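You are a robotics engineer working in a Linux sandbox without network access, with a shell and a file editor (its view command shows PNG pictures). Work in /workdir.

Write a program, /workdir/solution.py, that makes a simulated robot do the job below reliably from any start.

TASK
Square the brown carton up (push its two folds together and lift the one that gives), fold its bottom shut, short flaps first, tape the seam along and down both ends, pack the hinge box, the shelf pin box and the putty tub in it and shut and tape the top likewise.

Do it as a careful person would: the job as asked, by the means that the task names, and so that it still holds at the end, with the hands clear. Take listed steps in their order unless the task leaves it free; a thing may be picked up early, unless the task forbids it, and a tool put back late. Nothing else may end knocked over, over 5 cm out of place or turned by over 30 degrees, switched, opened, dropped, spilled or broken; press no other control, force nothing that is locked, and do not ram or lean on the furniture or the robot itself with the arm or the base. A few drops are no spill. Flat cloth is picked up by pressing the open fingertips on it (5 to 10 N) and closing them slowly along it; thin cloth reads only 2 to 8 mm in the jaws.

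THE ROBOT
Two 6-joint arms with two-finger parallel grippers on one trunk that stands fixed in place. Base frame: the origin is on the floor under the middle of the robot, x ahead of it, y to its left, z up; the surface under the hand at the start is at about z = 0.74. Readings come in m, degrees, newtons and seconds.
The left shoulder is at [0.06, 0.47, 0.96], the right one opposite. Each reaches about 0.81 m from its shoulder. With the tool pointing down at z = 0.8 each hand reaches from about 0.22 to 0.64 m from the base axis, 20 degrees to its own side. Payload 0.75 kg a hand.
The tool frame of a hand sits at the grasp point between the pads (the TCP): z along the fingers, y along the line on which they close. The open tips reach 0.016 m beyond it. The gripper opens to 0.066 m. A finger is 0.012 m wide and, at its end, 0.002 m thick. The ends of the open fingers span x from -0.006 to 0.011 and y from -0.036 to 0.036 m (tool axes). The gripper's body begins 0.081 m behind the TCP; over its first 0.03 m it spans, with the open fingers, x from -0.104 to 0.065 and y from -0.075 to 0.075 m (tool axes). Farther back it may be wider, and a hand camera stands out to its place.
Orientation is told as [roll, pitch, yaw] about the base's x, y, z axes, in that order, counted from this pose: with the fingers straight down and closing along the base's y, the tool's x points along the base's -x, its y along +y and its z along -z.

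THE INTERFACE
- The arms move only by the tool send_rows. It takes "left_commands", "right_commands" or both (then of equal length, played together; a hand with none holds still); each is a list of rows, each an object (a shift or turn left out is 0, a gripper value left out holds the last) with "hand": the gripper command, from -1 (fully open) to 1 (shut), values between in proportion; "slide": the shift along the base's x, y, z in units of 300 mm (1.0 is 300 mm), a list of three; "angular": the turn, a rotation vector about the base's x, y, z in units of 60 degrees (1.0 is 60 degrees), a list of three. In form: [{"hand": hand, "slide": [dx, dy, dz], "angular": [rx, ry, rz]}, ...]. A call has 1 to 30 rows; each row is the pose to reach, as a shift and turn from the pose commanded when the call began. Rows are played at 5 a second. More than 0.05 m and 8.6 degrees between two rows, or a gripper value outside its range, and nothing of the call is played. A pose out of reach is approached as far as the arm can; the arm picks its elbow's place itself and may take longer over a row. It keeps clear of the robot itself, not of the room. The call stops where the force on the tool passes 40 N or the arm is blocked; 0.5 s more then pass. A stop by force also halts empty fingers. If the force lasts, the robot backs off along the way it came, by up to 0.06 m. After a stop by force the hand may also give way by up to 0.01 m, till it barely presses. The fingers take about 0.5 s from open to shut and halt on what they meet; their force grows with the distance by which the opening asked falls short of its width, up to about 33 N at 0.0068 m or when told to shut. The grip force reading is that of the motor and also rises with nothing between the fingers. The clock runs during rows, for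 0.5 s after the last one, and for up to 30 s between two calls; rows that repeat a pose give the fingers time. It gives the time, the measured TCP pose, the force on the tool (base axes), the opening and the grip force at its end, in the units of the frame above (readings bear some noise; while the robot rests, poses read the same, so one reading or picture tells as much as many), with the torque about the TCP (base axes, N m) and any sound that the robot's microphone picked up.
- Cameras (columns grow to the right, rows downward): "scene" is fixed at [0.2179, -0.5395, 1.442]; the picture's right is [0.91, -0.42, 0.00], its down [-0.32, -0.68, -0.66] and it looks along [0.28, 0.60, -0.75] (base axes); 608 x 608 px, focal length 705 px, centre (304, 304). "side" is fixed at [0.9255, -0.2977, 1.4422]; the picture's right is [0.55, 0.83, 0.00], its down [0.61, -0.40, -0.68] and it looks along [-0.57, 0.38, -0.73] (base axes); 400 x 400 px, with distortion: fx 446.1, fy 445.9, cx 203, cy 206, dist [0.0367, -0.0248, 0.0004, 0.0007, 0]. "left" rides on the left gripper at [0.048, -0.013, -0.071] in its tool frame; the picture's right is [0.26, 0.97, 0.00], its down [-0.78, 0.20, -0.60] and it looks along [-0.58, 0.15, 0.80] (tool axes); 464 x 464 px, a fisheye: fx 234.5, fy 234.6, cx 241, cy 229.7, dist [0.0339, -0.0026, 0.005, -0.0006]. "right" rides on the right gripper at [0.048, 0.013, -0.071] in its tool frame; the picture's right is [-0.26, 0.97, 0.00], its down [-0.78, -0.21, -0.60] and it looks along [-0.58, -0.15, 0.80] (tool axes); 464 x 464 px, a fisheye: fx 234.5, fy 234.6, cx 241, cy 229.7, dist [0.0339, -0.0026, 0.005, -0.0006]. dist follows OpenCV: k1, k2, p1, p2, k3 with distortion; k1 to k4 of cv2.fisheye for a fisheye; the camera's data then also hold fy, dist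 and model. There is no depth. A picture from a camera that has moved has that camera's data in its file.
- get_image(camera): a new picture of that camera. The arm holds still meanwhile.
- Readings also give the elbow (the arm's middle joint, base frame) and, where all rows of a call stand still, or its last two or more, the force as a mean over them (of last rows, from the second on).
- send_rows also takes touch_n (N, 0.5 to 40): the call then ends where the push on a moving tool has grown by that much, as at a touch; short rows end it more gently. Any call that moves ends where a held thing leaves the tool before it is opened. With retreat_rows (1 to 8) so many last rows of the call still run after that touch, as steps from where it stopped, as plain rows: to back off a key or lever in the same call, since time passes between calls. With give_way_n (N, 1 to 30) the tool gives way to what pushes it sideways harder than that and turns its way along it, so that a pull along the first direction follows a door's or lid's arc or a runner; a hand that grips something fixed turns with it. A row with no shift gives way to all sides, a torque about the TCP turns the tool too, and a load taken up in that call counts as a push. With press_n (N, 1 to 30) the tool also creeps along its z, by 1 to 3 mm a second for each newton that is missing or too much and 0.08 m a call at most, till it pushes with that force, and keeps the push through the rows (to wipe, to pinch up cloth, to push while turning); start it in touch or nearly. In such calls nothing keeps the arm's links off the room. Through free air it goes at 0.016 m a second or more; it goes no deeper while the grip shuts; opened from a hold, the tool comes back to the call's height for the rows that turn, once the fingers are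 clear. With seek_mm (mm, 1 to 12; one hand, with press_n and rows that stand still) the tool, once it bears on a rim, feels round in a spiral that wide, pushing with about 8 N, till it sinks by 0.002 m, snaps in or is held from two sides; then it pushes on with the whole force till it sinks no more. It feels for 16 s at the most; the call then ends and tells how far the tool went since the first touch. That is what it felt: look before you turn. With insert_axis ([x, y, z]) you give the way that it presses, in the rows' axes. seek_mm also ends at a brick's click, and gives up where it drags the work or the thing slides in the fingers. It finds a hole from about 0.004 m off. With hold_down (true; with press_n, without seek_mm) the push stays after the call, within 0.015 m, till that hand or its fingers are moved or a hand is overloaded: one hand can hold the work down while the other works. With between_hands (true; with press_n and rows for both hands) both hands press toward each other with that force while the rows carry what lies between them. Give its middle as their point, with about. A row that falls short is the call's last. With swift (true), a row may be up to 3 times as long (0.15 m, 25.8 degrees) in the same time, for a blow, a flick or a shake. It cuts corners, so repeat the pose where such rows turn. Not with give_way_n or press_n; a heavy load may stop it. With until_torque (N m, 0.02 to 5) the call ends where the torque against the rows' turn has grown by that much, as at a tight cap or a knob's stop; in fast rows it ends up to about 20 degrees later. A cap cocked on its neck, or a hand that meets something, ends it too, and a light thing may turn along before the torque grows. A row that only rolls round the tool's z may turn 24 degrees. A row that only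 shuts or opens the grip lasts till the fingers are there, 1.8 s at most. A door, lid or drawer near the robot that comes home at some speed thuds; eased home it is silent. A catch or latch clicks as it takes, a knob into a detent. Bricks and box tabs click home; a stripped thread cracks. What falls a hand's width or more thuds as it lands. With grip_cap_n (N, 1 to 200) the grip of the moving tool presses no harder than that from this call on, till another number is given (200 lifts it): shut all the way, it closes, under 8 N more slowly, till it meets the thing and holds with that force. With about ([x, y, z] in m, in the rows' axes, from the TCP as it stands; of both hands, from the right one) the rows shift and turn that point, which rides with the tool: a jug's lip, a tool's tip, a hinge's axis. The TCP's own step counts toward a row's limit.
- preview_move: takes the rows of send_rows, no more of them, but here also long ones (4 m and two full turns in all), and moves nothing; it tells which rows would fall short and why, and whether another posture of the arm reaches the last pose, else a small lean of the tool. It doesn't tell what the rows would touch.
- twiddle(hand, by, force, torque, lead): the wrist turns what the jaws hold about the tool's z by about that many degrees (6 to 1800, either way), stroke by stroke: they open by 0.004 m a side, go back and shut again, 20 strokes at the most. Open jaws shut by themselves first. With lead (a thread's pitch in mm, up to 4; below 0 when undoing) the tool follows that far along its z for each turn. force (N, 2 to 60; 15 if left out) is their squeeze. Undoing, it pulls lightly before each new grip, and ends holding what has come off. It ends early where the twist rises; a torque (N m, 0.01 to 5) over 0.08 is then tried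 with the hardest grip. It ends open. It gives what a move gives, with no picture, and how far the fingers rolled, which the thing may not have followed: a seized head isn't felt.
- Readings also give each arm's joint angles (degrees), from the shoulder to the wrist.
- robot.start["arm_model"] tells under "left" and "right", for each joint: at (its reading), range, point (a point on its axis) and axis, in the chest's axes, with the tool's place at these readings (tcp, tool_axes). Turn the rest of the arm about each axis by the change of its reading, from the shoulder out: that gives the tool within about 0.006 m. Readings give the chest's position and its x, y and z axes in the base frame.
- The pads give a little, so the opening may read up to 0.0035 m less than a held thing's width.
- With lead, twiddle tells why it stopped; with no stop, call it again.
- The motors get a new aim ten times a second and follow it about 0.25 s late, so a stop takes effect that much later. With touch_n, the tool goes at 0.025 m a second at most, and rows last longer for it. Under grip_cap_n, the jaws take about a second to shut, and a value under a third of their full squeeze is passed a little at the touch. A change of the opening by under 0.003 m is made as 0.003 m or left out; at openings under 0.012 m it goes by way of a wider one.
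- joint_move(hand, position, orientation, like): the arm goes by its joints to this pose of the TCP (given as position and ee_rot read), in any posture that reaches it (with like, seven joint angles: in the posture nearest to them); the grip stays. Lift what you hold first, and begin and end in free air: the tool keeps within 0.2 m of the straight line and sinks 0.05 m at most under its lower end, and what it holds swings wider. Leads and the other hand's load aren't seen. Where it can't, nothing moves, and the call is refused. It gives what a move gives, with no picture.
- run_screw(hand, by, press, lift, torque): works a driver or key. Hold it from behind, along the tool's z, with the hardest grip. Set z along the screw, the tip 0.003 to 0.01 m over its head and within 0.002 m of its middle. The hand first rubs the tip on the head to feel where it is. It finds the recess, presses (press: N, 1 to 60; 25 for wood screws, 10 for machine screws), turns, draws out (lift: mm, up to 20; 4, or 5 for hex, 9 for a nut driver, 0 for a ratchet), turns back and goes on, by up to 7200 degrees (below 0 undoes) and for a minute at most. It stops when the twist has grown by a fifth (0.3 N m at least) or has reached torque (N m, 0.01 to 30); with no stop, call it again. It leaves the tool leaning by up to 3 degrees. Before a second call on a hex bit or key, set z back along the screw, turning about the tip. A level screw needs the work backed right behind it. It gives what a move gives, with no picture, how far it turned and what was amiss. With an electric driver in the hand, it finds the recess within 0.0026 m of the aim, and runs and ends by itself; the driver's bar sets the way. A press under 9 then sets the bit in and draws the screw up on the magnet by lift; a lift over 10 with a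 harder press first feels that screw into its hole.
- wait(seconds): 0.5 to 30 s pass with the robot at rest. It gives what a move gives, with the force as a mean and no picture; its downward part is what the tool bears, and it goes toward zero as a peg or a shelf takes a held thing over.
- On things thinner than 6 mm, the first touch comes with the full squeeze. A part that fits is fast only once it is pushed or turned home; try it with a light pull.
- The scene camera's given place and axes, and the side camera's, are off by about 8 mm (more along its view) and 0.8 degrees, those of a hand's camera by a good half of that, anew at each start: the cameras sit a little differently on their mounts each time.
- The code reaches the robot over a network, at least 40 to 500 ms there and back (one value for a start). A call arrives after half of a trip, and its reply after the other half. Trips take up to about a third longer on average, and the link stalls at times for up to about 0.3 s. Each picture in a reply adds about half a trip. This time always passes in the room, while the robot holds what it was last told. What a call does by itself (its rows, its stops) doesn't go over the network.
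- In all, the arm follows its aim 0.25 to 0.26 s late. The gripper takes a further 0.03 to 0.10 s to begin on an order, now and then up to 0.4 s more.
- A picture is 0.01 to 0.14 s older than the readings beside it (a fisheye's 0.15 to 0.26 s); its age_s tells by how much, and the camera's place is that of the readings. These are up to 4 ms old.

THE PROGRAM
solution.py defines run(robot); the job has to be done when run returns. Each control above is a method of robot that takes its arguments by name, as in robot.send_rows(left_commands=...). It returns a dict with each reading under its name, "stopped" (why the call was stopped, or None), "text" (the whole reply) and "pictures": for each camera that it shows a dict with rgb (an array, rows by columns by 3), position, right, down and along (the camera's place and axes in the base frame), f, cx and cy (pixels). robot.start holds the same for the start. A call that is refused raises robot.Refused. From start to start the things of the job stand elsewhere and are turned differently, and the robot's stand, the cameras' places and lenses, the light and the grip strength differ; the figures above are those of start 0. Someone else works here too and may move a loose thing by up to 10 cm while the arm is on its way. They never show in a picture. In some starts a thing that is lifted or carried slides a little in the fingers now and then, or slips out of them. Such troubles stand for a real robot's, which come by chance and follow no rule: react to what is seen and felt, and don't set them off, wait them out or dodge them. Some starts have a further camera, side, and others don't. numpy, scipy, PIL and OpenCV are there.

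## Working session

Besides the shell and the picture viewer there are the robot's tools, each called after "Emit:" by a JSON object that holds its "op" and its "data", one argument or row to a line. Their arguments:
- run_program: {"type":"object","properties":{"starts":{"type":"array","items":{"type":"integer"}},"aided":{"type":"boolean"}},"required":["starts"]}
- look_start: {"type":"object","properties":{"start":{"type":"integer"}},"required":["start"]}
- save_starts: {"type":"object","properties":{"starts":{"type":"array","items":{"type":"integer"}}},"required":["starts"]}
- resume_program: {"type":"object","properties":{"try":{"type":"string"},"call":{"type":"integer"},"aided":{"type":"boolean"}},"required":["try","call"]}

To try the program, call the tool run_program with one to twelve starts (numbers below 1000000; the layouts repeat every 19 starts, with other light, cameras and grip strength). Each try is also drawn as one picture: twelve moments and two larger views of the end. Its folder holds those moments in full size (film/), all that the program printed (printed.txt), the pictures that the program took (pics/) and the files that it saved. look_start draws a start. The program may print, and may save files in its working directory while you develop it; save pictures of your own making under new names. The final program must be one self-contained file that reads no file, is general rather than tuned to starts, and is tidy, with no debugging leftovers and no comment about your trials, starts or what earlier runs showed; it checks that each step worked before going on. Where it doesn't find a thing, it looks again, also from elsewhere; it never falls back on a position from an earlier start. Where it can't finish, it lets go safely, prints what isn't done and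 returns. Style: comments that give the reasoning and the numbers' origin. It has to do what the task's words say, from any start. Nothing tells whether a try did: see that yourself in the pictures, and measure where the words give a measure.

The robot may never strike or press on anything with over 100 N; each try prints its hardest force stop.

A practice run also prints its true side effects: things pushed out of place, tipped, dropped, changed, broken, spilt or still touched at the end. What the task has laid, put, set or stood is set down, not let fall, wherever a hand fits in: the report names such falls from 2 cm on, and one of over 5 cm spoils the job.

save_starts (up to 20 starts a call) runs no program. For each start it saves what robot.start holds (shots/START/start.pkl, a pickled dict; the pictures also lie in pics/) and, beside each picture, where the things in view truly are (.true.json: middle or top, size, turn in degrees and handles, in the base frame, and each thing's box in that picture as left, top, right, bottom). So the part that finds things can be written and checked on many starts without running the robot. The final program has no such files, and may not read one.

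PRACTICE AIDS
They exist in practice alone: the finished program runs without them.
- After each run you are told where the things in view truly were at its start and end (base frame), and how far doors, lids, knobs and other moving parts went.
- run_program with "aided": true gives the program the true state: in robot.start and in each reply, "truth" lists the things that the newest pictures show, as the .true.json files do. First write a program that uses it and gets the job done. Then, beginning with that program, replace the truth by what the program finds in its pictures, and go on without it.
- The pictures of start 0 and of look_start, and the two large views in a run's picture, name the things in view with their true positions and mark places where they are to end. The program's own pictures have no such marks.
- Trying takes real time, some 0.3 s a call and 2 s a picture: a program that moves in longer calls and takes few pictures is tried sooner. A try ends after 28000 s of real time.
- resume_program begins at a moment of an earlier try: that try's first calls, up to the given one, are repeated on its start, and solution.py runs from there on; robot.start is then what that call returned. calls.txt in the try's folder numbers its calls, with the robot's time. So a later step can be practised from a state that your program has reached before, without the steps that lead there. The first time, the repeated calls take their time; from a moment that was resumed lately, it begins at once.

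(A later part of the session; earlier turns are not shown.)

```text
truly, parts that move: brown carton left top flap turns from 90 (shut) to 0 (open) degrees: 0 at the start, 0 to 100.4 on the way, 89.9 at the end; brown carton front top flap turns from 90 (shut) to 0 (open) degrees: 0 at the start, -0.9 to 90.3 on the way, 90.2 at the end; brown carton left wall turns from 90 (shut) to 0 (open) degrees: 2 at the start, 2 to 135 on the way, 87.7 at the end; brown carton back top flap turns from 90 (shut) to 0 (open) degrees: 0 at the start, -3.8 to 90.3 on the way, 90.2 at the end; brown carton back wall turns from 90 (shut) to 0 (open) degrees: 178 at the start, 45 to 178 on the way, 92.3 at the end; brown carton right top flap turns from 90 (shut) to 0 (open) degrees: -0 at the start, -0 to 98.1 on the way, 89.9 at the end; brown carton left bottom flap turns from 90 (shut) to 0 (open) degrees: 0 at the start, 0 to 100.8 on the way, 89.7 at the end; brown carton right wall turns from 90 (shut) to 0 (open) degrees: 2 at the start, 2 to 92.4 on the way, 87.7 at the end
Done: square the carton up
Done: fold the bottom shut
Done: tape the bottom
Done: pack the hinge box
Done: pack the shelf pin box
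Done: pack the putty tub
Done: fold the top shut
Done: tape the top

start 43: the program ran to its end; ended at 814 s after 447 calls; force stops 0; side effects: none; picture: runs/071_start43/film.png
truly, at the start (base frame, m): hinge box middle [0.45, 0.321, 0.77], turned -87.0 degrees; brown carton inside top [0.395, -0.131, 0.818], turned 87.0 degrees; shelf pin box middle [0.361, 0.31, 0.767], turned -79.0 degrees; putty tub middle [0.276, 0.3, 0.772], turned -83.0 degrees; brown carton back wall middle [0.359, 0.022, 0.751], turned to 178.0 degrees (shut 90.0, open 0.0); returns board middle [0.365, 0.311, 0.746], turned -83.0 degrees; brown carton right top flap middle [0.276, 0.062, 0.744], turned to -0.0 degrees (shut 90.0, open 0.0); brown carton back bottom flap middle [0.448, 0.016, 0.751], turned to 0.0 degrees (shut 90.0, open 0.0); brown carton back top flap middle [0.27, 0.027, 0.751], turned to 0.0 degrees (shut 90.0, open 0.0); brown carton left top flap middle [0.263, -0.158, 0.748], turned to 0.0 degrees (shut 90.0, open 0.0); brown carton front top flap middle [0.262, -0.123, 0.742], turned to 0.0 degrees (shut 90.0, open 0.0); brown carton left wall middle [0.348, -0.163, 0.748], turned to 2.0 degrees (shut 90.0, open 0.0); brown carton left bottom flap middle [0.433, -0.168, 0.748], turned to 0.0 degrees (shut 90.0, open 0.0); brown carton front bottom flap middle [0.439, -0.133, 0.742], turned to 0.0 degrees (shut 90.0, open 0.0); carton leaflet middle [0.74, 0.144, 0.873], turned -98.0 degrees; red tape gun middle [0.438, -0.333, 0.769], turned 5.0 degrees
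truly, at the end (base frame, m): brown carton middle [0.326, -0.069, 0.792], turned 133.0 degrees; hinge box middle [0.356, 0.042, 0.765], turned 49.0 degrees; brown carton inside top [0.382, -0.016, 0.748], turned 133.0 degrees; shelf pin box middle [0.401, 0.001, 0.758], turned 43.0 degrees; putty tub middle [0.448, -0.046, 0.767], turned 24.0 degrees; brown carton right top flap middle [0.332, 0.038, 0.839], turned to 89.9 degrees (shut 90.0, open 0.0); brown carton right wall middle [0.306, 0.066, 0.792], turned to 89.9 degrees (shut 90.0, open 0.0); brown carton back top flap middle [0.411, 0.01, 0.843], turned to 90.2 degrees (shut 90.0, open 0.0); brown carton front top flap middle [0.354, -0.043, 0.843], turned to 90.2 degrees (shut 90.0, open 0.0); red tape gun middle [0.443, -0.336, 0.769], turned 5.0 degrees; returns board middle [0.365, 0.311, 0.746], turned -83.0 degrees; brown carton back wall middle [0.438, 0.036, 0.792], turned to 90.1 degrees (shut 90.0, open 0.0); brown carton left top flap middle [0.433, -0.07, 0.839], turned to 89.9 degrees (shut 90.0, open 0.0); brown carton left wall middle [0.459, -0.098, 0.792], turned to 89.9 degrees (shut 90.0, open 0.0); brown carton back bottom flap middle [0.411, 0.01, 0.742], turned to 90.0 degrees (shut 90.0, open 0.0); brown carton front bottom flap middle [0.354, -0.043, 0.742], turned to 90.0 degrees (shut 90.0, open 0.0)
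truly, parts that move: brown carton back wall turns from 90 (shut) to 0 (open) degrees: 178 at the start, 47.6 to 178 on the way, 90.1 at the end; brown carton right top flap turns from 90 (shut) to 0 (open) degrees: -0 at the start, -0 to 97.8 on the way, 89.9 at the end; brown carton back bottom flap turns from 90 (shut) to 0 (open) degrees: 0 at the start, -1.4 to 90.3 on the way, 90 at the end; brown carton back top flap turns from 90 (shut) to 0 (open) degrees: 0 at the start, -3.6 to 90.3 on the way, 90.2 at the end; brown carton left top flap turns from 90 (shut) to 0 (open) degrees: 0 at the start, 0 to 100.5 on the way, 89.9 at the end; brown carton front top flap turns from 90 (shut) to 0 (open) degrees: 0 at the start, -0.7 to 90.3 on the way, 90.2 at the end; brown carton left wall turns from 90 (shut) to 0 (open) degrees: 2 at the start, 2 to 132.4 on the way, 89.9 at the end; brown carton left bottom flap turns from 90 (shut) to 0 (open) degrees: 0 at the start, 0 to 100.8 on the way, 89.7 at the end
Done: square the carton up
Done: fold the bottom shut
Done: tape the bottom
Done: pack the hinge box
Done: pack the shelf pin box
Done: pack the putty tub
Done: fold the top shut
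Done: tape the top

start 44: the program ran to its end; ended at 840 s after 420 calls; force stops 0; side effects: none; picture: runs/071_start44/film.png
truly, at the start (base frame, m): brown carton middle [0.38, -0.045, 0.742], turned 90.0 degrees; hinge box middle [0.482, 0.405, 0.77], turned -76.0 degrees; brown carton inside top [0.425, -0.045, 0.818], turned 90.0 degrees; shelf pin box middle [0.396, 0.378, 0.767], turned -68.0 degrees; putty tub middle [0.315, 0.353, 0.772], turned -73.0 degrees; brown carton front top flap middle [0.291, -0.045, 0.742], turned to 0.0 degrees (shut 90.0, open 0.0); brown carton left top flap middle [0.295, -0.08, 0.748], turned to 0.0 degrees (shut 90.0, open 0.0); brown carton left wall middle [0.38, -0.08, 0.748], turned to 2.0 degrees (shut 90.0, open 0.0); brown carton back top flap middle [0.291, 0.105, 0.751], turned to 0.0 degrees (shut 90.0, open 0.0); brown carton back wall middle [0.38, 0.105, 0.751], turned to 178.0 degrees (shut 90.0, open 0.0); brown carton right top flap middle [0.295, 0.14, 0.744], turned to -0.0 degrees (shut 90.0, open 0.0); brown carton right wall middle [0.38, 0.14, 0.744], turned to 2.0 degrees (shut 90.0, open 0.0); brown carton left bottom flap middle [0.465, -0.08, 0.748], turned to 0.0 degrees (shut 90.0, open 0.0); brown carton front bottom flap middle [0.469, -0.045, 0.742], turned to 0.0 degrees (shut 90.0, open 0.0); brown carton back bottom flap middle [0.469, 0.105, 0.751], turned to 0.0 degrees (shut 90.0, open 0.0); brown carton right bottom flap middle [0.465, 0.14, 0.744], turned to -0.0 degrees (shut 90.0, open 0.0)
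truly, at the end (base frame, m): brown carton middle [0.325, -0.063, 0.792], turned 132.0 degrees; hinge box middle [0.357, 0.052, 0.765], turned 42.0 degrees; brown carton inside top [0.382, -0.012, 0.748], turned 132.0 degrees; shelf pin box middle [0.401, 0.007, 0.758], turned 42.0 degrees; putty tub middle [0.448, -0.038, 0.767], turned 31.0 degrees; brown carton right top flap middle [0.333, 0.043, 0.839], turned to 89.9 degrees (shut 90.0, open 0.0); brown carton right wall middle [0.308, 0.071, 0.792], turned to 89.9 degrees (shut 90.0, open 0.0); brown carton back top flap middle [0.411, 0.014, 0.843], turned to 90.2 degrees (shut 90.0, open 0.0); brown carton front top flap middle [0.354, -0.038, 0.843], turned to 90.2 degrees (shut 90.0, open 0.0); red tape gun middle [0.39, -0.275, 0.769], turned 4.0 degrees; brown carton right bottom flap middle [0.333, 0.043, 0.745], turned to 89.7 degrees (shut 90.0, open 0.0); brown carton back wall middle [0.44, 0.039, 0.792], turned to 90.1 degrees (shut 90.0, open 0.0); brown carton left top flap middle [0.432, -0.067, 0.839], turned to 89.9 degrees (shut 90.0, open 0.0); returns board middle [0.401, 0.38, 0.746], turned -73.0 degrees; brown carton left wall middle [0.457, -0.095, 0.792], turned to 89.9 degrees (shut 90.0, open 0.0); brown carton back bottom flap middle [0.411, 0.014, 0.742], turned to 90.0 degrees (shut 90.0, open 0.0)
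truly, parts that move: brown carton front top flap turns from 90 (shut) to 0 (open) degrees: 0 at the start, -1 to 90.3 on the way, 90.2 at the end; brown carton left top flap turns from 90 (shut) to 0 (open) degrees: 0 at the start, 0 to 100.7 on the way, 89.9 at the end; brown carton left wall turns from 90 (shut) to 0 (open) degrees: 2 at the start, 2 to 134.5 on the way, 89.9 at the end; brown carton back top flap turns from 90 (shut) to 0 (open) degrees: 0 at the start, -2.9 to 90.3 on the way, 90.2 at the end; brown carton back wall turns from 90 (shut) to 0 (open) degrees: 178 at the start, 45.5 to 178 on the way, 90.1 at the end; brown carton right top flap turns from 90 (shut) to 0 (open) degrees: -0 at the start, -0 to 98 on the way, 89.9 at the end; brown carton right wall turns from 90 (shut) to 0 (open) degrees: 2 at the start, 2 to 134.5 on the way, 89.9 at the end; brown carton left bottom flap turns from 90 (shut) to 0 (open) degrees: 0 at the start, 0 to 101 on the way, 89.7 at the end
Done: square the carton up
Done: fold the bottom shut
Done: tape the bottom
Done: pack the hinge box
Done: pack the shelf pin box
Done: pack the putty tub
Done: fold the top shut
Done: tape the top

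start 45: the program ran to its end; ended at 1014 s after 485 calls; force stops 0; side effects: none; picture: runs/071_start45/film.png
truly, at the start (base frame, m): brown carton middle [0.38, -0.145, 0.742], turned 90.0 degrees; hinge box middle [0.563, 0.33, 0.77], turned -91.0 degrees; brown carton inside top [0.425, -0.145, 0.818], turned 90.0 degrees; shelf pin box middle [0.474, 0.327, 0.767], turned -83.0 degrees; putty tub middle [0.389, 0.323, 0.772], turned -88.0 degrees; brown carton left top flap middle [0.295, -0.18, 0.748], turned to 0.0 degrees (shut 90.0, open 0.0); brown carton left wall middle [0.38, -0.18, 0.748], turned to 2.0 degrees (shut 90.0, open 0.0); brown carton front top flap middle [0.291, -0.145, 0.742], turned to 0.0 degrees (shut 90.0, open 0.0); brown carton back wall middle [0.38, 0.005, 0.751], turned to 178.0 degrees (shut 90.0, open 0.0); brown carton back top flap middle [0.291, 0.005, 0.751], turned to 0.0 degrees (shut 90.0, open 0.0); brown carton left bottom flap middle [0.465, -0.18, 0.748], turned to 0.0 degrees (shut 90.0, open 0.0); brown carton front bottom flap middle [0.469, -0.145, 0.742], turned to 0.0 degrees (shut 90.0, open 0.0); brown carton right top flap middle [0.295, 0.04, 0.744], turned to -0.0 degrees (shut 90.0, open 0.0); brown carton back bottom flap middle [0.469, 0.005, 0.751], turned to 0.0 degrees (shut 90.0, open 0.0); returns board middle [0.479, 0.327, 0.746], turned -88.0 degrees; red tape gun middle [0.448, -0.395, 0.769], turned 15.0 degrees
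truly, at the end (base frame, m): brown carton middle [0.328, -0.065, 0.792], turned 133.0 degrees; hinge box middle [0.352, 0.048, 0.765], turned 45.0 degrees; brown carton right top flap middle [0.333, 0.044, 0.839], turned to 89.9 degrees (shut 90.0, open 0.0); brown carton right wall middle [0.306, 0.071, 0.792], turned to 87.5 degrees (shut 90.0, open 0.0); brown carton back top flap middle [0.408, 0.018, 0.843], turned to 89.4 degrees (shut 90.0, open 0.0); brown carton front top flap middle [0.356, -0.039, 0.843], turned to 90.2 degrees (shut 90.0, open 0.0); red tape gun middle [0.447, -0.393, 0.769], turned 14.0 degrees; brown carton back wall middle [0.436, 0.044, 0.792], turned to 92.5 degrees (shut 90.0, open 0.0); brown carton left top flap middle [0.431, -0.066, 0.839], turned to 89.8 degrees (shut 90.0, open 0.0); brown carton left wall middle [0.458, -0.093, 0.792], turned to 87.5 degrees (shut 90.0, open 0.0); brown carton back bottom flap middle [0.408, 0.018, 0.742], turned to 90.0 degrees (shut 90.0, open 0.0); brown carton front bottom flap middle [0.356, -0.039, 0.742], turned to 90.0 degrees (shut 90.0, open 0.0); returns board middle [0.479, 0.327, 0.746], turned -88.0 degrees; brown carton left bottom flap middle [0.431, -0.066, 0.745], turned to 89.7 degrees (shut 90.0, open 0.0)
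truly, parts that move: brown carton left top flap turns from 90 (shut) to 0 (open) degrees: 0 at the start, 0 to 100.1 on the way, 89.8 at the end; brown carton left wall turns from 90 (shut) to 0 (open) degrees: 2 at the start, 2 to 135 on the way, 87.5 at the end; brown carton front top flap turns from 90 (shut) to 0 (open) degrees: 0 at the start, -0.4 to 90.3 on the way, 90.2 at the end; brown carton back wall turns from 90 (shut) to 0 (open) degrees: 178 at the start, 45 to 178 on the way, 92.5 at the end; brown carton back top flap turns from 90 (shut) to 0 (open) degrees: 0 at the start, -2.2 to 90 on the way, 89.4 at the end; brown carton left bottom flap turns from 90 (shut) to 0 (open) degrees: 0 at the start, 0 to 101 on the way, 89.7 at the end; brown carton front bottom flap turns from 90 (shut) to 0 (open) degrees: 0 at the start, 0 to 90.3 on the way, 90 at the end; brown carton right top flap turns from 90 (shut) to 0 (open) degrees: -0 at the start, -0 to 99.4 on the way, 89.9 at the end
Done: square the carton up
Done: fold the bottom shut
Done: tape the bottom
Done: pack the hinge box
Done: pack the shelf pin box
Backing off: stopped in row 5 (left hand): the held thing left the tool; the commanded pose is now the measured one
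Done: pack the putty tub
Done: fold the top shut
Done: tape the top

start 46: the program ran to its end; ended at 871 s after 414 calls; force stops 0; side effects: none; picture: runs/071_start46/film.png
truly, at the start (base frame, m): brown carton middle [0.38, -0.045, 0.742], turned 90.0 degrees; hinge box middle [0.428, 0.363, 0.77], turned -96.0 degrees; brown carton inside top [0.425, -0.045, 0.818], turned 90.0 degrees; shelf pin box middle [0.338, 0.366, 0.767], turned -88.0 degrees; putty tub middle [0.253, 0.37, 0.772], turned -92.0 degrees; brown carton left top flap middle [0.295, -0.08, 0.748], turned to 0.0 degrees (shut 90.0, open 0.0); brown carton front top flap middle [0.291, -0.045, 0.742], turned to 0.0 degrees (shut 90.0, open 0.0); brown carton left wall middle [0.38, -0.08, 0.748], turned to 2.0 degrees (shut 90.0, open 0.0); returns board middle [0.343, 0.366, 0.746], turned -92.0 degrees; brown carton back top flap middle [0.291, 0.105, 0.751], turned to 0.0 degrees (shut 90.0, open 0.0); brown carton left bottom flap middle [0.465, -0.08, 0.748], turned to 0.0 degrees (shut 90.0, open 0.0); brown carton back wall middle [0.38, 0.105, 0.751], turned to 178.0 degrees (shut 90.0, open 0.0); brown carton front bottom flap middle [0.469, -0.045, 0.742], turned to 0.0 degrees (shut 90.0, open 0.0); brown carton right top flap middle [0.295, 0.14, 0.744], turned to -0.0 degrees (shut 90.0, open 0.0); brown carton right wall middle [0.38, 0.14, 0.744], turned to 2.0 degrees (shut 90.0, open 0.0); brown carton back bottom flap middle [0.469, 0.105, 0.751], turned to 0.0 degrees (shut 90.0, open 0.0)
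truly, at the end (base frame, m): brown carton middle [0.325, -0.066, 0.792], turned 133.0 degrees; hinge box middle [0.351, 0.047, 0.765], turned 41.0 degrees; brown carton inside top [0.38, -0.013, 0.748], turned 133.0 degrees; shelf pin box middle [0.4, 0.002, 0.758], turned 43.0 degrees; putty tub middle [0.448, -0.042, 0.767], turned 14.0 degrees; brown carton right top flap middle [0.33, 0.041, 0.839], turned to 89.9 degrees (shut 90.0, open 0.0); brown carton right wall middle [0.304, 0.069, 0.792], turned to 90.0 degrees (shut 90.0, open 0.0); brown carton back top flap middle [0.409, 0.014, 0.843], turned to 90.2 degrees (shut 90.0, open 0.0); brown carton front top flap middle [0.352, -0.039, 0.843], turned to 90.2 degrees (shut 90.0, open 0.0); red tape gun middle [0.396, -0.302, 0.769], turned -6.0 degrees; brown carton right bottom flap middle [0.33, 0.041, 0.745], turned to 89.7 degrees (shut 90.0, open 0.0); brown carton back wall middle [0.436, 0.04, 0.792], turned to 90.0 degrees (shut 90.0, open 0.0); returns board middle [0.343, 0.366, 0.746], turned -92.0 degrees; brown carton left top flap middle [0.431, -0.066, 0.839], turned to 89.9 degrees (shut 90.0, open 0.0); brown carton left wall middle [0.457, -0.094, 0.792], turned to 90.0 degrees (shut 90.0, open 0.0); brown carton back bottom flap middle [0.409, 0.014, 0.742], turned to 90.0 degrees (shut 90.0, open 0.0)
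truly, parts that move: brown carton left top flap turns from 90 (shut) to 0 (open) degrees: 0 at the start, 0 to 100.8 on the way, 89.9 at the end; brown carton front top flap turns from 90 (shut) to 0 (open) degrees: 0 at the start, -0.6 to 90.3 on the way, 90.2 at the end; brown carton left wall turns from 90 (shut) to 0 (open) degrees: 2 at the start, 2 to 134.8 on the way, 90 at the end; brown carton back top flap turns from 90 (shut) to 0 (open) degrees: 0 at the start, -3.6 to 90.2 on the way, 90.2 at the end; brown carton left bottom flap turns from 90 (shut) to 0 (open) degrees: 0 at the start, 0 to 101 on the way, 89.7 at the end; brown carton back wall turns from 90 (shut) to 0 (open) degrees: 178 at the start, 45.2 to 178 on the way, 90 at the end; brown carton front bottom flap turns from 90 (shut) to 0 (open) degrees: 0 at the start, 0 to 90.3 on the way, 90 at the end; brown carton right top flap turns from 90 (shut) to 0 (open) degrees: -0 at the start, -0 to 98 on the way, 89.9 at the end
Done: square the carton up
Done: fold the bottom shut
Done: tape the bottom
Done: pack the hinge box
Done: pack the shelf pin box
Done: pack the putty tub
Done: fold the top shut
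Done: tape the top

start 47: the program ran to its end; ended at 893 s after 426 calls; force stops 0; side effects: none; picture: runs/071_start47/film.png
truly, at the start (base frame, m): brown carton middle [0.38, -0.045, 0.742], turned 90.0 degrees; hinge box middle [0.524, 0.405, 0.77], turned -86.0 degrees; brown carton inside top [0.425, -0.045, 0.818], turned 90.0 degrees; shelf pin box middle [0.435, 0.393, 0.767], turned -78.0 degrees; putty tub middle [0.35, 0.381, 0.772], turned -82.0 degrees; returns board middle [0.439, 0.394, 0.746], turned -82.0 degrees; brown carton left top flap middle [0.295, -0.08, 0.748], turned to 0.0 degrees (shut 90.0, open 0.0); brown carton front top flap middle [0.291, -0.045, 0.742], turned to 0.0 degrees (shut 90.0, open 0.0); brown carton right wall middle [0.38, 0.14, 0.744], turned to 2.0 degrees (shut 90.0, open 0.0); brown carton right top flap middle [0.295, 0.14, 0.744], turned to -0.0 degrees (shut 90.0, open 0.0); brown carton left wall middle [0.38, -0.08, 0.748], turned to 2.0 degrees (shut 90.0, open 0.0); brown carton back wall middle [0.38, 0.105, 0.751], turned to 178.0 degrees (shut 90.0, open 0.0); brown carton back top flap middle [0.291, 0.105, 0.751], turned to 0.0 degrees (shut 90.0, open 0.0); brown carton back bottom flap middle [0.469, 0.105, 0.751], turned to 0.0 degrees (shut 90.0, open 0.0); brown carton left bottom flap middle [0.465, -0.08, 0.748], turned to 0.0 degrees (shut 90.0, open 0.0); brown carton front bottom flap middle [0.469, -0.045, 0.742], turned to 0.0 degrees (shut 90.0, open 0.0)
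truly, at the end (base frame, m): brown carton middle [0.32, -0.064, 0.792], turned 134.0 degrees; hinge box middle [0.348, 0.052, 0.765], turned 45.0 degrees; brown carton inside top [0.376, -0.01, 0.748], turned 134.0 degrees; shelf pin box middle [0.396, 0.009, 0.758], turned 44.0 degrees; putty tub middle [0.441, -0.037, 0.767], turned 24.0 degrees; brown carton right top flap middle [0.325, 0.043, 0.839], turned to 89.9 degrees (shut 90.0, open 0.0); brown carton right wall middle [0.298, 0.071, 0.792], turned to 89.9 degrees (shut 90.0, open 0.0); brown carton back top flap middle [0.404, 0.016, 0.843], turned to 90.2 degrees (shut 90.0, open 0.0); brown carton front top flap middle [0.348, -0.037, 0.843], turned to 90.2 degrees (shut 90.0, open 0.0); red tape gun middle [0.445, -0.316, 0.769], turned 17.0 degrees; brown carton back wall middle [0.431, 0.043, 0.792], turned to 90.1 degrees (shut 90.0, open 0.0); brown carton left top flap middle [0.427, -0.063, 0.839], turned to 89.9 degrees (shut 90.0, open 0.0); brown carton left wall middle [0.453, -0.091, 0.792], turned to 89.9 degrees (shut 90.0, open 0.0); brown carton back bottom flap middle [0.403, 0.016, 0.742], turned to 90.0 degrees (shut 90.0, open 0.0); returns board middle [0.439, 0.393, 0.746], turned -82.0 degrees; brown carton left bottom flap middle [0.427, -0.064, 0.745], turned to 89.7 degrees (shut 90.0, open 0.0)
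truly, parts that move: brown carton left top flap turns from 90 (shut) to 0 (open) degrees: 0 at the start, 0 to 100.7 on the way, 89.9 at the end; brown carton front top flap turns from 90 (shut) to 0 (open) degrees: 0 at the start, -0.6 to 90.3 on the way, 90.2 at the end; brown carton right wall turns from 90 (shut) to 0 (open) degrees: 2 at the start, 2 to 92.5 on the way, 89.9 at the end; brown carton right top flap turns from 90 (shut) to 0 (open) degrees: -0 at the start, -0 to 98.2 on the way, 89.9 at the end; brown carton left wall turns from 90 (shut) to 0 (open) degrees: 2 at the start, 2 to 134.8 on the way, 89.9 at the end; brown carton back wall turns from 90 (shut) to 0 (open) degrees: 178 at the start, 45.2 to 178 on the way, 90.1 at the end; brown carton back top flap turns from 90 (shut) to 0 (open) degrees: 0 at the start, -3.9 to 90.3 on the way, 90.2 at the end; brown carton back bottom flap turns from 90 (shut) to 0 (open) degrees: 0 at the start, 0 to 90.3 on the way, 90 at the end
Done: square the carton up
Done: fold the bottom shut
Done: tape the bottom
Done: pack the hinge box
Done: pack the shelf pin box
Done: pack the putty tub
Done: fold the top shut
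Done: tape the top

start 48: the program ran to its end; ended at 1064 s after 523 calls; force stops 0; side effects: none; picture: runs/071_start48/film.png
truly, at the start (base frame, m): brown carton middle [0.38, -0.045, 0.742], turned 90.0 degrees; hinge box middle [0.309, 0.451, 0.77], turned 59.0 degrees; brown carton inside top [0.425, -0.045, 0.818], turned 90.0 degrees; shelf pin box middle [0.389, 0.41, 0.767], turned 67.0 degrees; putty tub middle [0.464, 0.371, 0.772], turned 63.0 degrees; brown carton left top flap middle [0.295, -0.08, 0.748], turned to 0.0 degrees (shut 90.0, open 0.0); brown carton front top flap middle [0.291, -0.045, 0.742], turned to 0.0 degrees (shut 90.0, open 0.0); brown carton left wall middle [0.38, -0.08, 0.748], turned to 2.0 degrees (shut 90.0, open 0.0); returns board middle [0.384, 0.412, 0.746], turned 63.0 degrees; brown carton back top flap middle [0.291, 0.105, 0.751], turned to 0.0 degrees (shut 90.0, open 0.0); brown carton left bottom flap middle [0.465, -0.08, 0.748], turned to 0.0 degrees (shut 90.0, open 0.0); brown carton back wall middle [0.38, 0.105, 0.751], turned to 178.0 degrees (shut 90.0, open 0.0); brown carton right wall middle [0.38, 0.14, 0.744], turned to 2.0 degrees (shut 90.0, open 0.0); brown carton front bottom flap middle [0.469, -0.045, 0.742], turned to 0.0 degrees (shut 90.0, open 0.0); brown carton right top flap middle [0.295, 0.14, 0.744], turned to -0.0 degrees (shut 90.0, open 0.0); brown carton right bottom flap middle [0.465, 0.14, 0.744], turned to -0.0 degrees (shut 90.0, open 0.0)
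truly, at the end (base frame, m): brown carton middle [0.33, -0.074, 0.792], turned 134.0 degrees; hinge box middle [0.356, 0.043, 0.765], turned -136.0 degrees; brown carton inside top [0.386, -0.021, 0.748], turned 134.0 degrees; shelf pin box middle [0.406, 0.003, 0.758], turned -136.0 degrees; putty tub middle [0.449, -0.044, 0.767], turned 163.0 degrees; brown carton right top flap middle [0.334, 0.035, 0.839], turned to 89.8 degrees (shut 90.0, open 0.0); brown carton right wall middle [0.307, 0.062, 0.792], turned to 88.1 degrees (shut 90.0, open 0.0); brown carton back top flap middle [0.411, 0.009, 0.843], turned to 89.8 degrees (shut 90.0, open 0.0); brown carton front top flap middle [0.358, -0.048, 0.843], turned to 90.2 degrees (shut 90.0, open 0.0); red tape gun middle [0.43, -0.292, 0.769], turned 21.0 degrees; brown carton back wall middle [0.438, 0.035, 0.792], turned to 91.9 degrees (shut 90.0, open 0.0); brown carton left top flap middle [0.434, -0.074, 0.839], turned to 89.8 degrees (shut 90.0, open 0.0); brown carton left wall middle [0.462, -0.1, 0.792], turned to 88.1 degrees (shut 90.0, open 0.0); brown carton back bottom flap middle [0.411, 0.009, 0.742], turned to 90.0 degrees (shut 90.0, open 0.0); brown carton front bottom flap middle [0.358, -0.048, 0.742], turned to 90.0 degrees (shut 90.0, open 0.0); returns board middle [0.384, 0.412, 0.746], turned 63.0 degrees
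truly, parts that move: brown carton left top flap turns from 90 (shut) to 0 (open) degrees: 0 at the start, 0 to 100.5 on the way, 89.8 at the end; brown carton front top flap turns from 90 (shut) to 0 (open) degrees: 0 at the start, -0.3 to 90.3 on the way, 90.2 at the end; brown carton left wall turns from 90 (shut) to 0 (open) degrees: 2 at the start, 2 to 135 on the way, 88.1 at the end; brown carton back top flap turns from 90 (shut) to 0 (open) degrees: 0 at the start, -2.7 to 90.2 on the way, 89.8 at the end; brown carton left bottom flap turns from 90 (shut) to 0 (open) degrees: 0 at the start, 0 to 101.2 on the way, 89.7 at the end; brown carton back wall turns from 90 (shut) to 0 (open) degrees: 178 at the start, 45 to 178 on the way, 91.9 at the end; brown carton right wall turns from 90 (shut) to 0 (open) degrees: 2 at the start, 2 to 135 on the way, 88.1 at the end; brown carton front bottom flap turns from 90 (shut) to 0 (open) degrees: 0 at the start, -0.8 to 90.3 on the way, 90 at the end
Done: square the carton up
Done: fold the bottom shut
Done: tape the bottom
Done: pack the hinge box
Done: pack the shelf pin box
Done: pack the putty tub
Done: fold the top shut
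Done: tape the top

start 49: the program ran to its end; ended at 828 s after 437 calls; force stops 0; side effects: none; picture: runs/071_start49/film.png
truly, at the start (base frame, m): hinge box middle [0.321, 0.436, 0.77], turned 67.0 degrees; brown carton inside top [0.425, -0.045, 0.818], turned 90.0 degrees; shelf pin box middle [0.406, 0.406, 0.767], turned 75.0 degrees; putty tub middle [0.486, 0.378, 0.772], turned 70.0 degrees; brown carton left wall middle [0.38, -0.08, 0.748], turned to 2.0 degrees (shut 90.0, open 0.0); brown carton left top flap middle [0.295, -0.08, 0.748], turned to 0.0 degrees (shut 90.0, open 0.0); brown carton front top flap middle [0.291, -0.045, 0.742], turned to 0.0 degrees (shut 90.0, open 0.0); brown carton left bottom flap middle [0.465, -0.08, 0.748], turned to 0.0 degrees (shut 90.0, open 0.0); brown carton back wall middle [0.38, 0.105, 0.751], turned to 178.0 degrees (shut 90.0, open 0.0); brown carton front bottom flap middle [0.469, -0.045, 0.742], turned to 0.0 degrees (shut 90.0, open 0.0); brown carton back top flap middle [0.291, 0.105, 0.751], turned to 0.0 degrees (shut 90.0, open 0.0); brown carton back bottom flap middle [0.469, 0.105, 0.751], turned to 0.0 degrees (shut 90.0, open 0.0); brown carton right wall middle [0.38, 0.14, 0.744], turned to 2.0 degrees (shut 90.0, open 0.0); brown carton right top flap middle [0.295, 0.14, 0.744], turned to -0.0 degrees (shut 90.0, open 0.0); brown carton right bottom flap middle [0.465, 0.14, 0.744], turned to -0.0 degrees (shut 90.0, open 0.0); returns board middle [0.401, 0.408, 0.746], turned 70.0 degrees
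truly, at the end (base frame, m): brown carton middle [0.323, -0.063, 0.792], turned 134.0 degrees; hinge box middle [0.35, 0.05, 0.765], turned -138.0 degrees; brown carton inside top [0.378, -0.01, 0.748], turned 134.0 degrees; shelf pin box middle [0.396, 0.002, 0.758], turned -136.0 degrees; putty tub middle [0.447, -0.04, 0.767], turned 173.0 degrees; brown carton right top flap middle [0.328, 0.043, 0.839], turned to 89.9 degrees (shut 90.0, open 0.0); brown carton right wall middle [0.301, 0.071, 0.792], turned to 89.9 degrees (shut 90.0, open 0.0); brown carton back top flap middle [0.406, 0.017, 0.843], turned to 90.2 degrees (shut 90.0, open 0.0); brown carton front top flap middle [0.351, -0.037, 0.843], turned to 90.2 degrees (shut 90.0, open 0.0); red tape gun middle [0.417, -0.3, 0.769], turned 0.0 degrees; brown carton right bottom flap middle [0.328, 0.043, 0.745], turned to 89.7 degrees (shut 90.0, open 0.0); brown carton back wall middle [0.434, 0.043, 0.792], turned to 90.1 degrees (shut 90.0, open 0.0); brown carton left top flap middle [0.43, -0.063, 0.839], turned to 89.9 degrees (shut 90.0, open 0.0); brown carton left wall middle [0.456, -0.09, 0.792], turned to 89.9 degrees (shut 90.0, open 0.0); brown carton back bottom flap middle [0.406, 0.017, 0.742], turned to 90.0 degrees (shut 90.0, open 0.0); brown carton front bottom flap middle [0.351, -0.037, 0.742], turned to 90.0 degrees (shut 90.0, open 0.0)
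truly, parts that move: brown carton left wall turns from 90 (shut) to 0 (open) degrees: 2 at the start, 2 to 134.4 on the way, 89.9 at the end; brown carton left top flap turns from 90 (shut) to 0 (open) degrees: 0 at the start, 0 to 101 on the way, 89.9 at the end; brown carton front top flap turns from 90 (shut) to 0 (open) degrees: 0 at the start, 0 to 90.3 on the way, 90.2 at the end; brown carton left bottom flap turns from 90 (shut) to 0 (open) degrees: 0 at the start, 0 to 101.2 on the way, 89.7 at the end; brown carton back wall turns from 90 (shut) to 0 (open) degrees: 178 at the start, 45.6 to 178 on the way, 90.1 at the end; brown carton front bottom flap turns from 90 (shut) to 0 (open) degrees: 0 at the start, -1.5 to 90.3 on the way, 90 at the end; brown carton back top flap turns from 90 (shut) to 0 (open) degrees: 0 at the start, -3.7 to 90.3 on the way, 90.2 at the end; brown carton back bottom flap turns from 90 (shut) to 0 (open) degrees: 0 at the start, -1.5 to 90.3 on the way, 90 at the end
Done: square the carton up
Done: fold the bottom shut
Done: tape the bottom
Done: pack the hinge box
Done: pack the shelf pin box
Done: pack the putty tub
Done: fold the top shut
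Done: tape the top
```

```bash
cd /workdir; md5sum solution.py; wc solution.py; ls runs | tail -15; ls runs/071_start45 runs/071_start45/film; ls runs/071_start45/pics | tail -20; cat runs/071_start45/printed.txt
```

```text
26435963bd918293dae711349f56b272  solution.py
 1617 10822 79026 solution.py
070_start35
070_start36
070_start37
070_start38
070_start39
071_start40
071_start41
071_start42
071_start43
071_start44
071_start45
071_start46
071_start47
071_start48
071_start49
runs/071_start45:
calls.txt
film
film.png
pics
printed.txt
solution.py

runs/071_start45/film:
00_0s.png
01_34s.png
02_73s.png
03_98s.png
04_162s.png
05_232s.png
06_331s.png
07_465s.png
08_642s.png
09_757s.png
10_890s.png
11_1014s.png
469_right.json
469_right.png
486_left.json
486_left.png
497_left.json
497_left.png
526_left.json
526_left.png
527_right.json
527_right.png
529_left.json
529_left.png
530_right.json
530_right.png
533_left.json
533_left.png
534_right.json
534_right.png
537_right.json
537_right.png
Done: square the carton up
Done: fold the bottom shut
Done: tape the bottom
Done: pack the hinge box
Done: pack the shelf pin box
Backing off: stopped in row 5 (left hand): the held thing left the tool; the commanded pose is now the measured one
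Done: pack the putty tub
Done: fold the top shut
Done: tape the top
```

```bash
cd /workdir; for s in 40 41 42 43 44 45 46 47 48 49; do echo "== $s: $(wc -l < runs/071_start$s/calls.txt) calls"; cat runs/071_start$s/printed.txt | grep -v '^Done'; done; cat dev.py | head -40
```

```text
== 40: 447 calls
== 41: 450 calls
== 42: 427 calls
== 43: 447 calls
== 44: 420 calls
== 45: 485 calls
Backing off: stopped in row 5 (left hand): the held thing left the tool; the commanded pose is now the measured one
== 46: 414 calls
== 47: 426 calls
== 48: 523 calls
== 49: 437 calls
import glob,pickle,sys,time
for f in sorted(glob.glob('/workdir/src/*.py')): exec(compile(open(f).read(),f,'exec'))
import builtins
for _k, _v in list(globals().items()):
    if isinstance(_v, type) and _v.__module__ == __name__: _v.__module__ = 'builtins'; setattr(builtins, _k, _v)
_rd = Arm.read
def _read(a, reply): _rd(a, reply); a.force = vec(*reply[a.hand + '_wrist_force'])
Arm.read = _read
np.set_printoptions(precision=2,suppress=True,linewidth=170)
def rpy2R(rpy): return Rotation.from_euler('xyz', rpy, degrees=True).as_matrix() @ DOWN
def img(v): return np.ascontiguousarray(np.clip(v.rgb*140,0,255).astype(np.uint8)[...,::-1])
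def tile(ims,cols,f='/workdir/v/a.png',s=1):
    ims=list(ims)+[ims[0]*0]*(-len(ims)%cols)
    m=np.vstack([np.hstack(ims[i:i+cols]) for i in range(0,len(ims),cols)]); cv2.imwrite(f,cv2.resize(m,None,fx=s,fy=s,interpolation=cv2.INTER_AREA))
def path_q(hand, poses, q0=None):
    q = vec(40,0,90,0,80,30) if q0 is None else q0; out=[]; far=0
    P=[poses[0]]
    for a,b in zip(poses,poses[1:]): P+=between(a,b,max(1,int(max(np.linalg.norm(turn_of(b.R@a.R.T))/2,np.linalg.norm(a.p-b.p)/.01))))
    for p in P:
        q=inverse(hand,p.p-TIP*p.R[:,2],p.R,q); out.append(q); far=max(far,np.linalg.norm(forward(hand,q)[0]-(p.p-TIP*p.R[:,2])))
    return np.array(out),far
def show_q(tag,hand,poses,q0=None):
    Q,far=path_q(hand,poses,q0)
    print(tag,hand[0],'start',Q[0].round(),'end',Q[-1].round(),'margin',np.minimum(Q-JOINT_MIN,JOINT_MAX-Q).min(0).round(),'min|q6|',np.abs(Q[:,4]).min().round(),'step',np.abs(np.diff(Q,axis=0)).max().round(),'FAR' if far>1e-4 else '')
    return Q[-1]
def V(p): return View(p['cam'],p['data'],p['joints'],p['error'],p.get('cast',vec(.98,1,.94)))
def over(v,faces,vote=None,crop=True):
    m=next(Sight.masks(type('s',(),{'views':[v]}),faces)); i=img(v) if vote is None else cv2.cvtColor(np.uint8(127+127*vote),cv2.COLOR_GRAY2BGR)
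    i[m>cv2.erode(m,np.ones((3,3)))]=(255,0,255) if vote is not None else (0,255,0)
    return cv2.resize(i[0:260,100:360] if crop else i,(400,400),interpolation=cv2.INTER_AREA if not crop else cv2.INTER_LINEAR)
def pics(*runs):
    out=[]
    for D in [D for r in runs for D in sorted(glob.glob(f'runs/{r}'+'*'*('_' not in r)))]:
        if not glob.glob(D+'/pics.pkl'): continue
        P=pickle.load(open(D+'/pics.pkl','rb')); F=sorted([f for f in glob.glob(D+'/pics/*.png') if '/000_' not in f],key=lambda f:int(f.split('/')[-1].split('_')[0]))
        for i,p in enumerate(P):
            if 'rgb' not in p['data']: p['data']['rgb']=cv2.imread(F[i-len(P)])[...,::-1]
            out.append((D[5:],p))
    return out
def gun_true(G0,truth):
```

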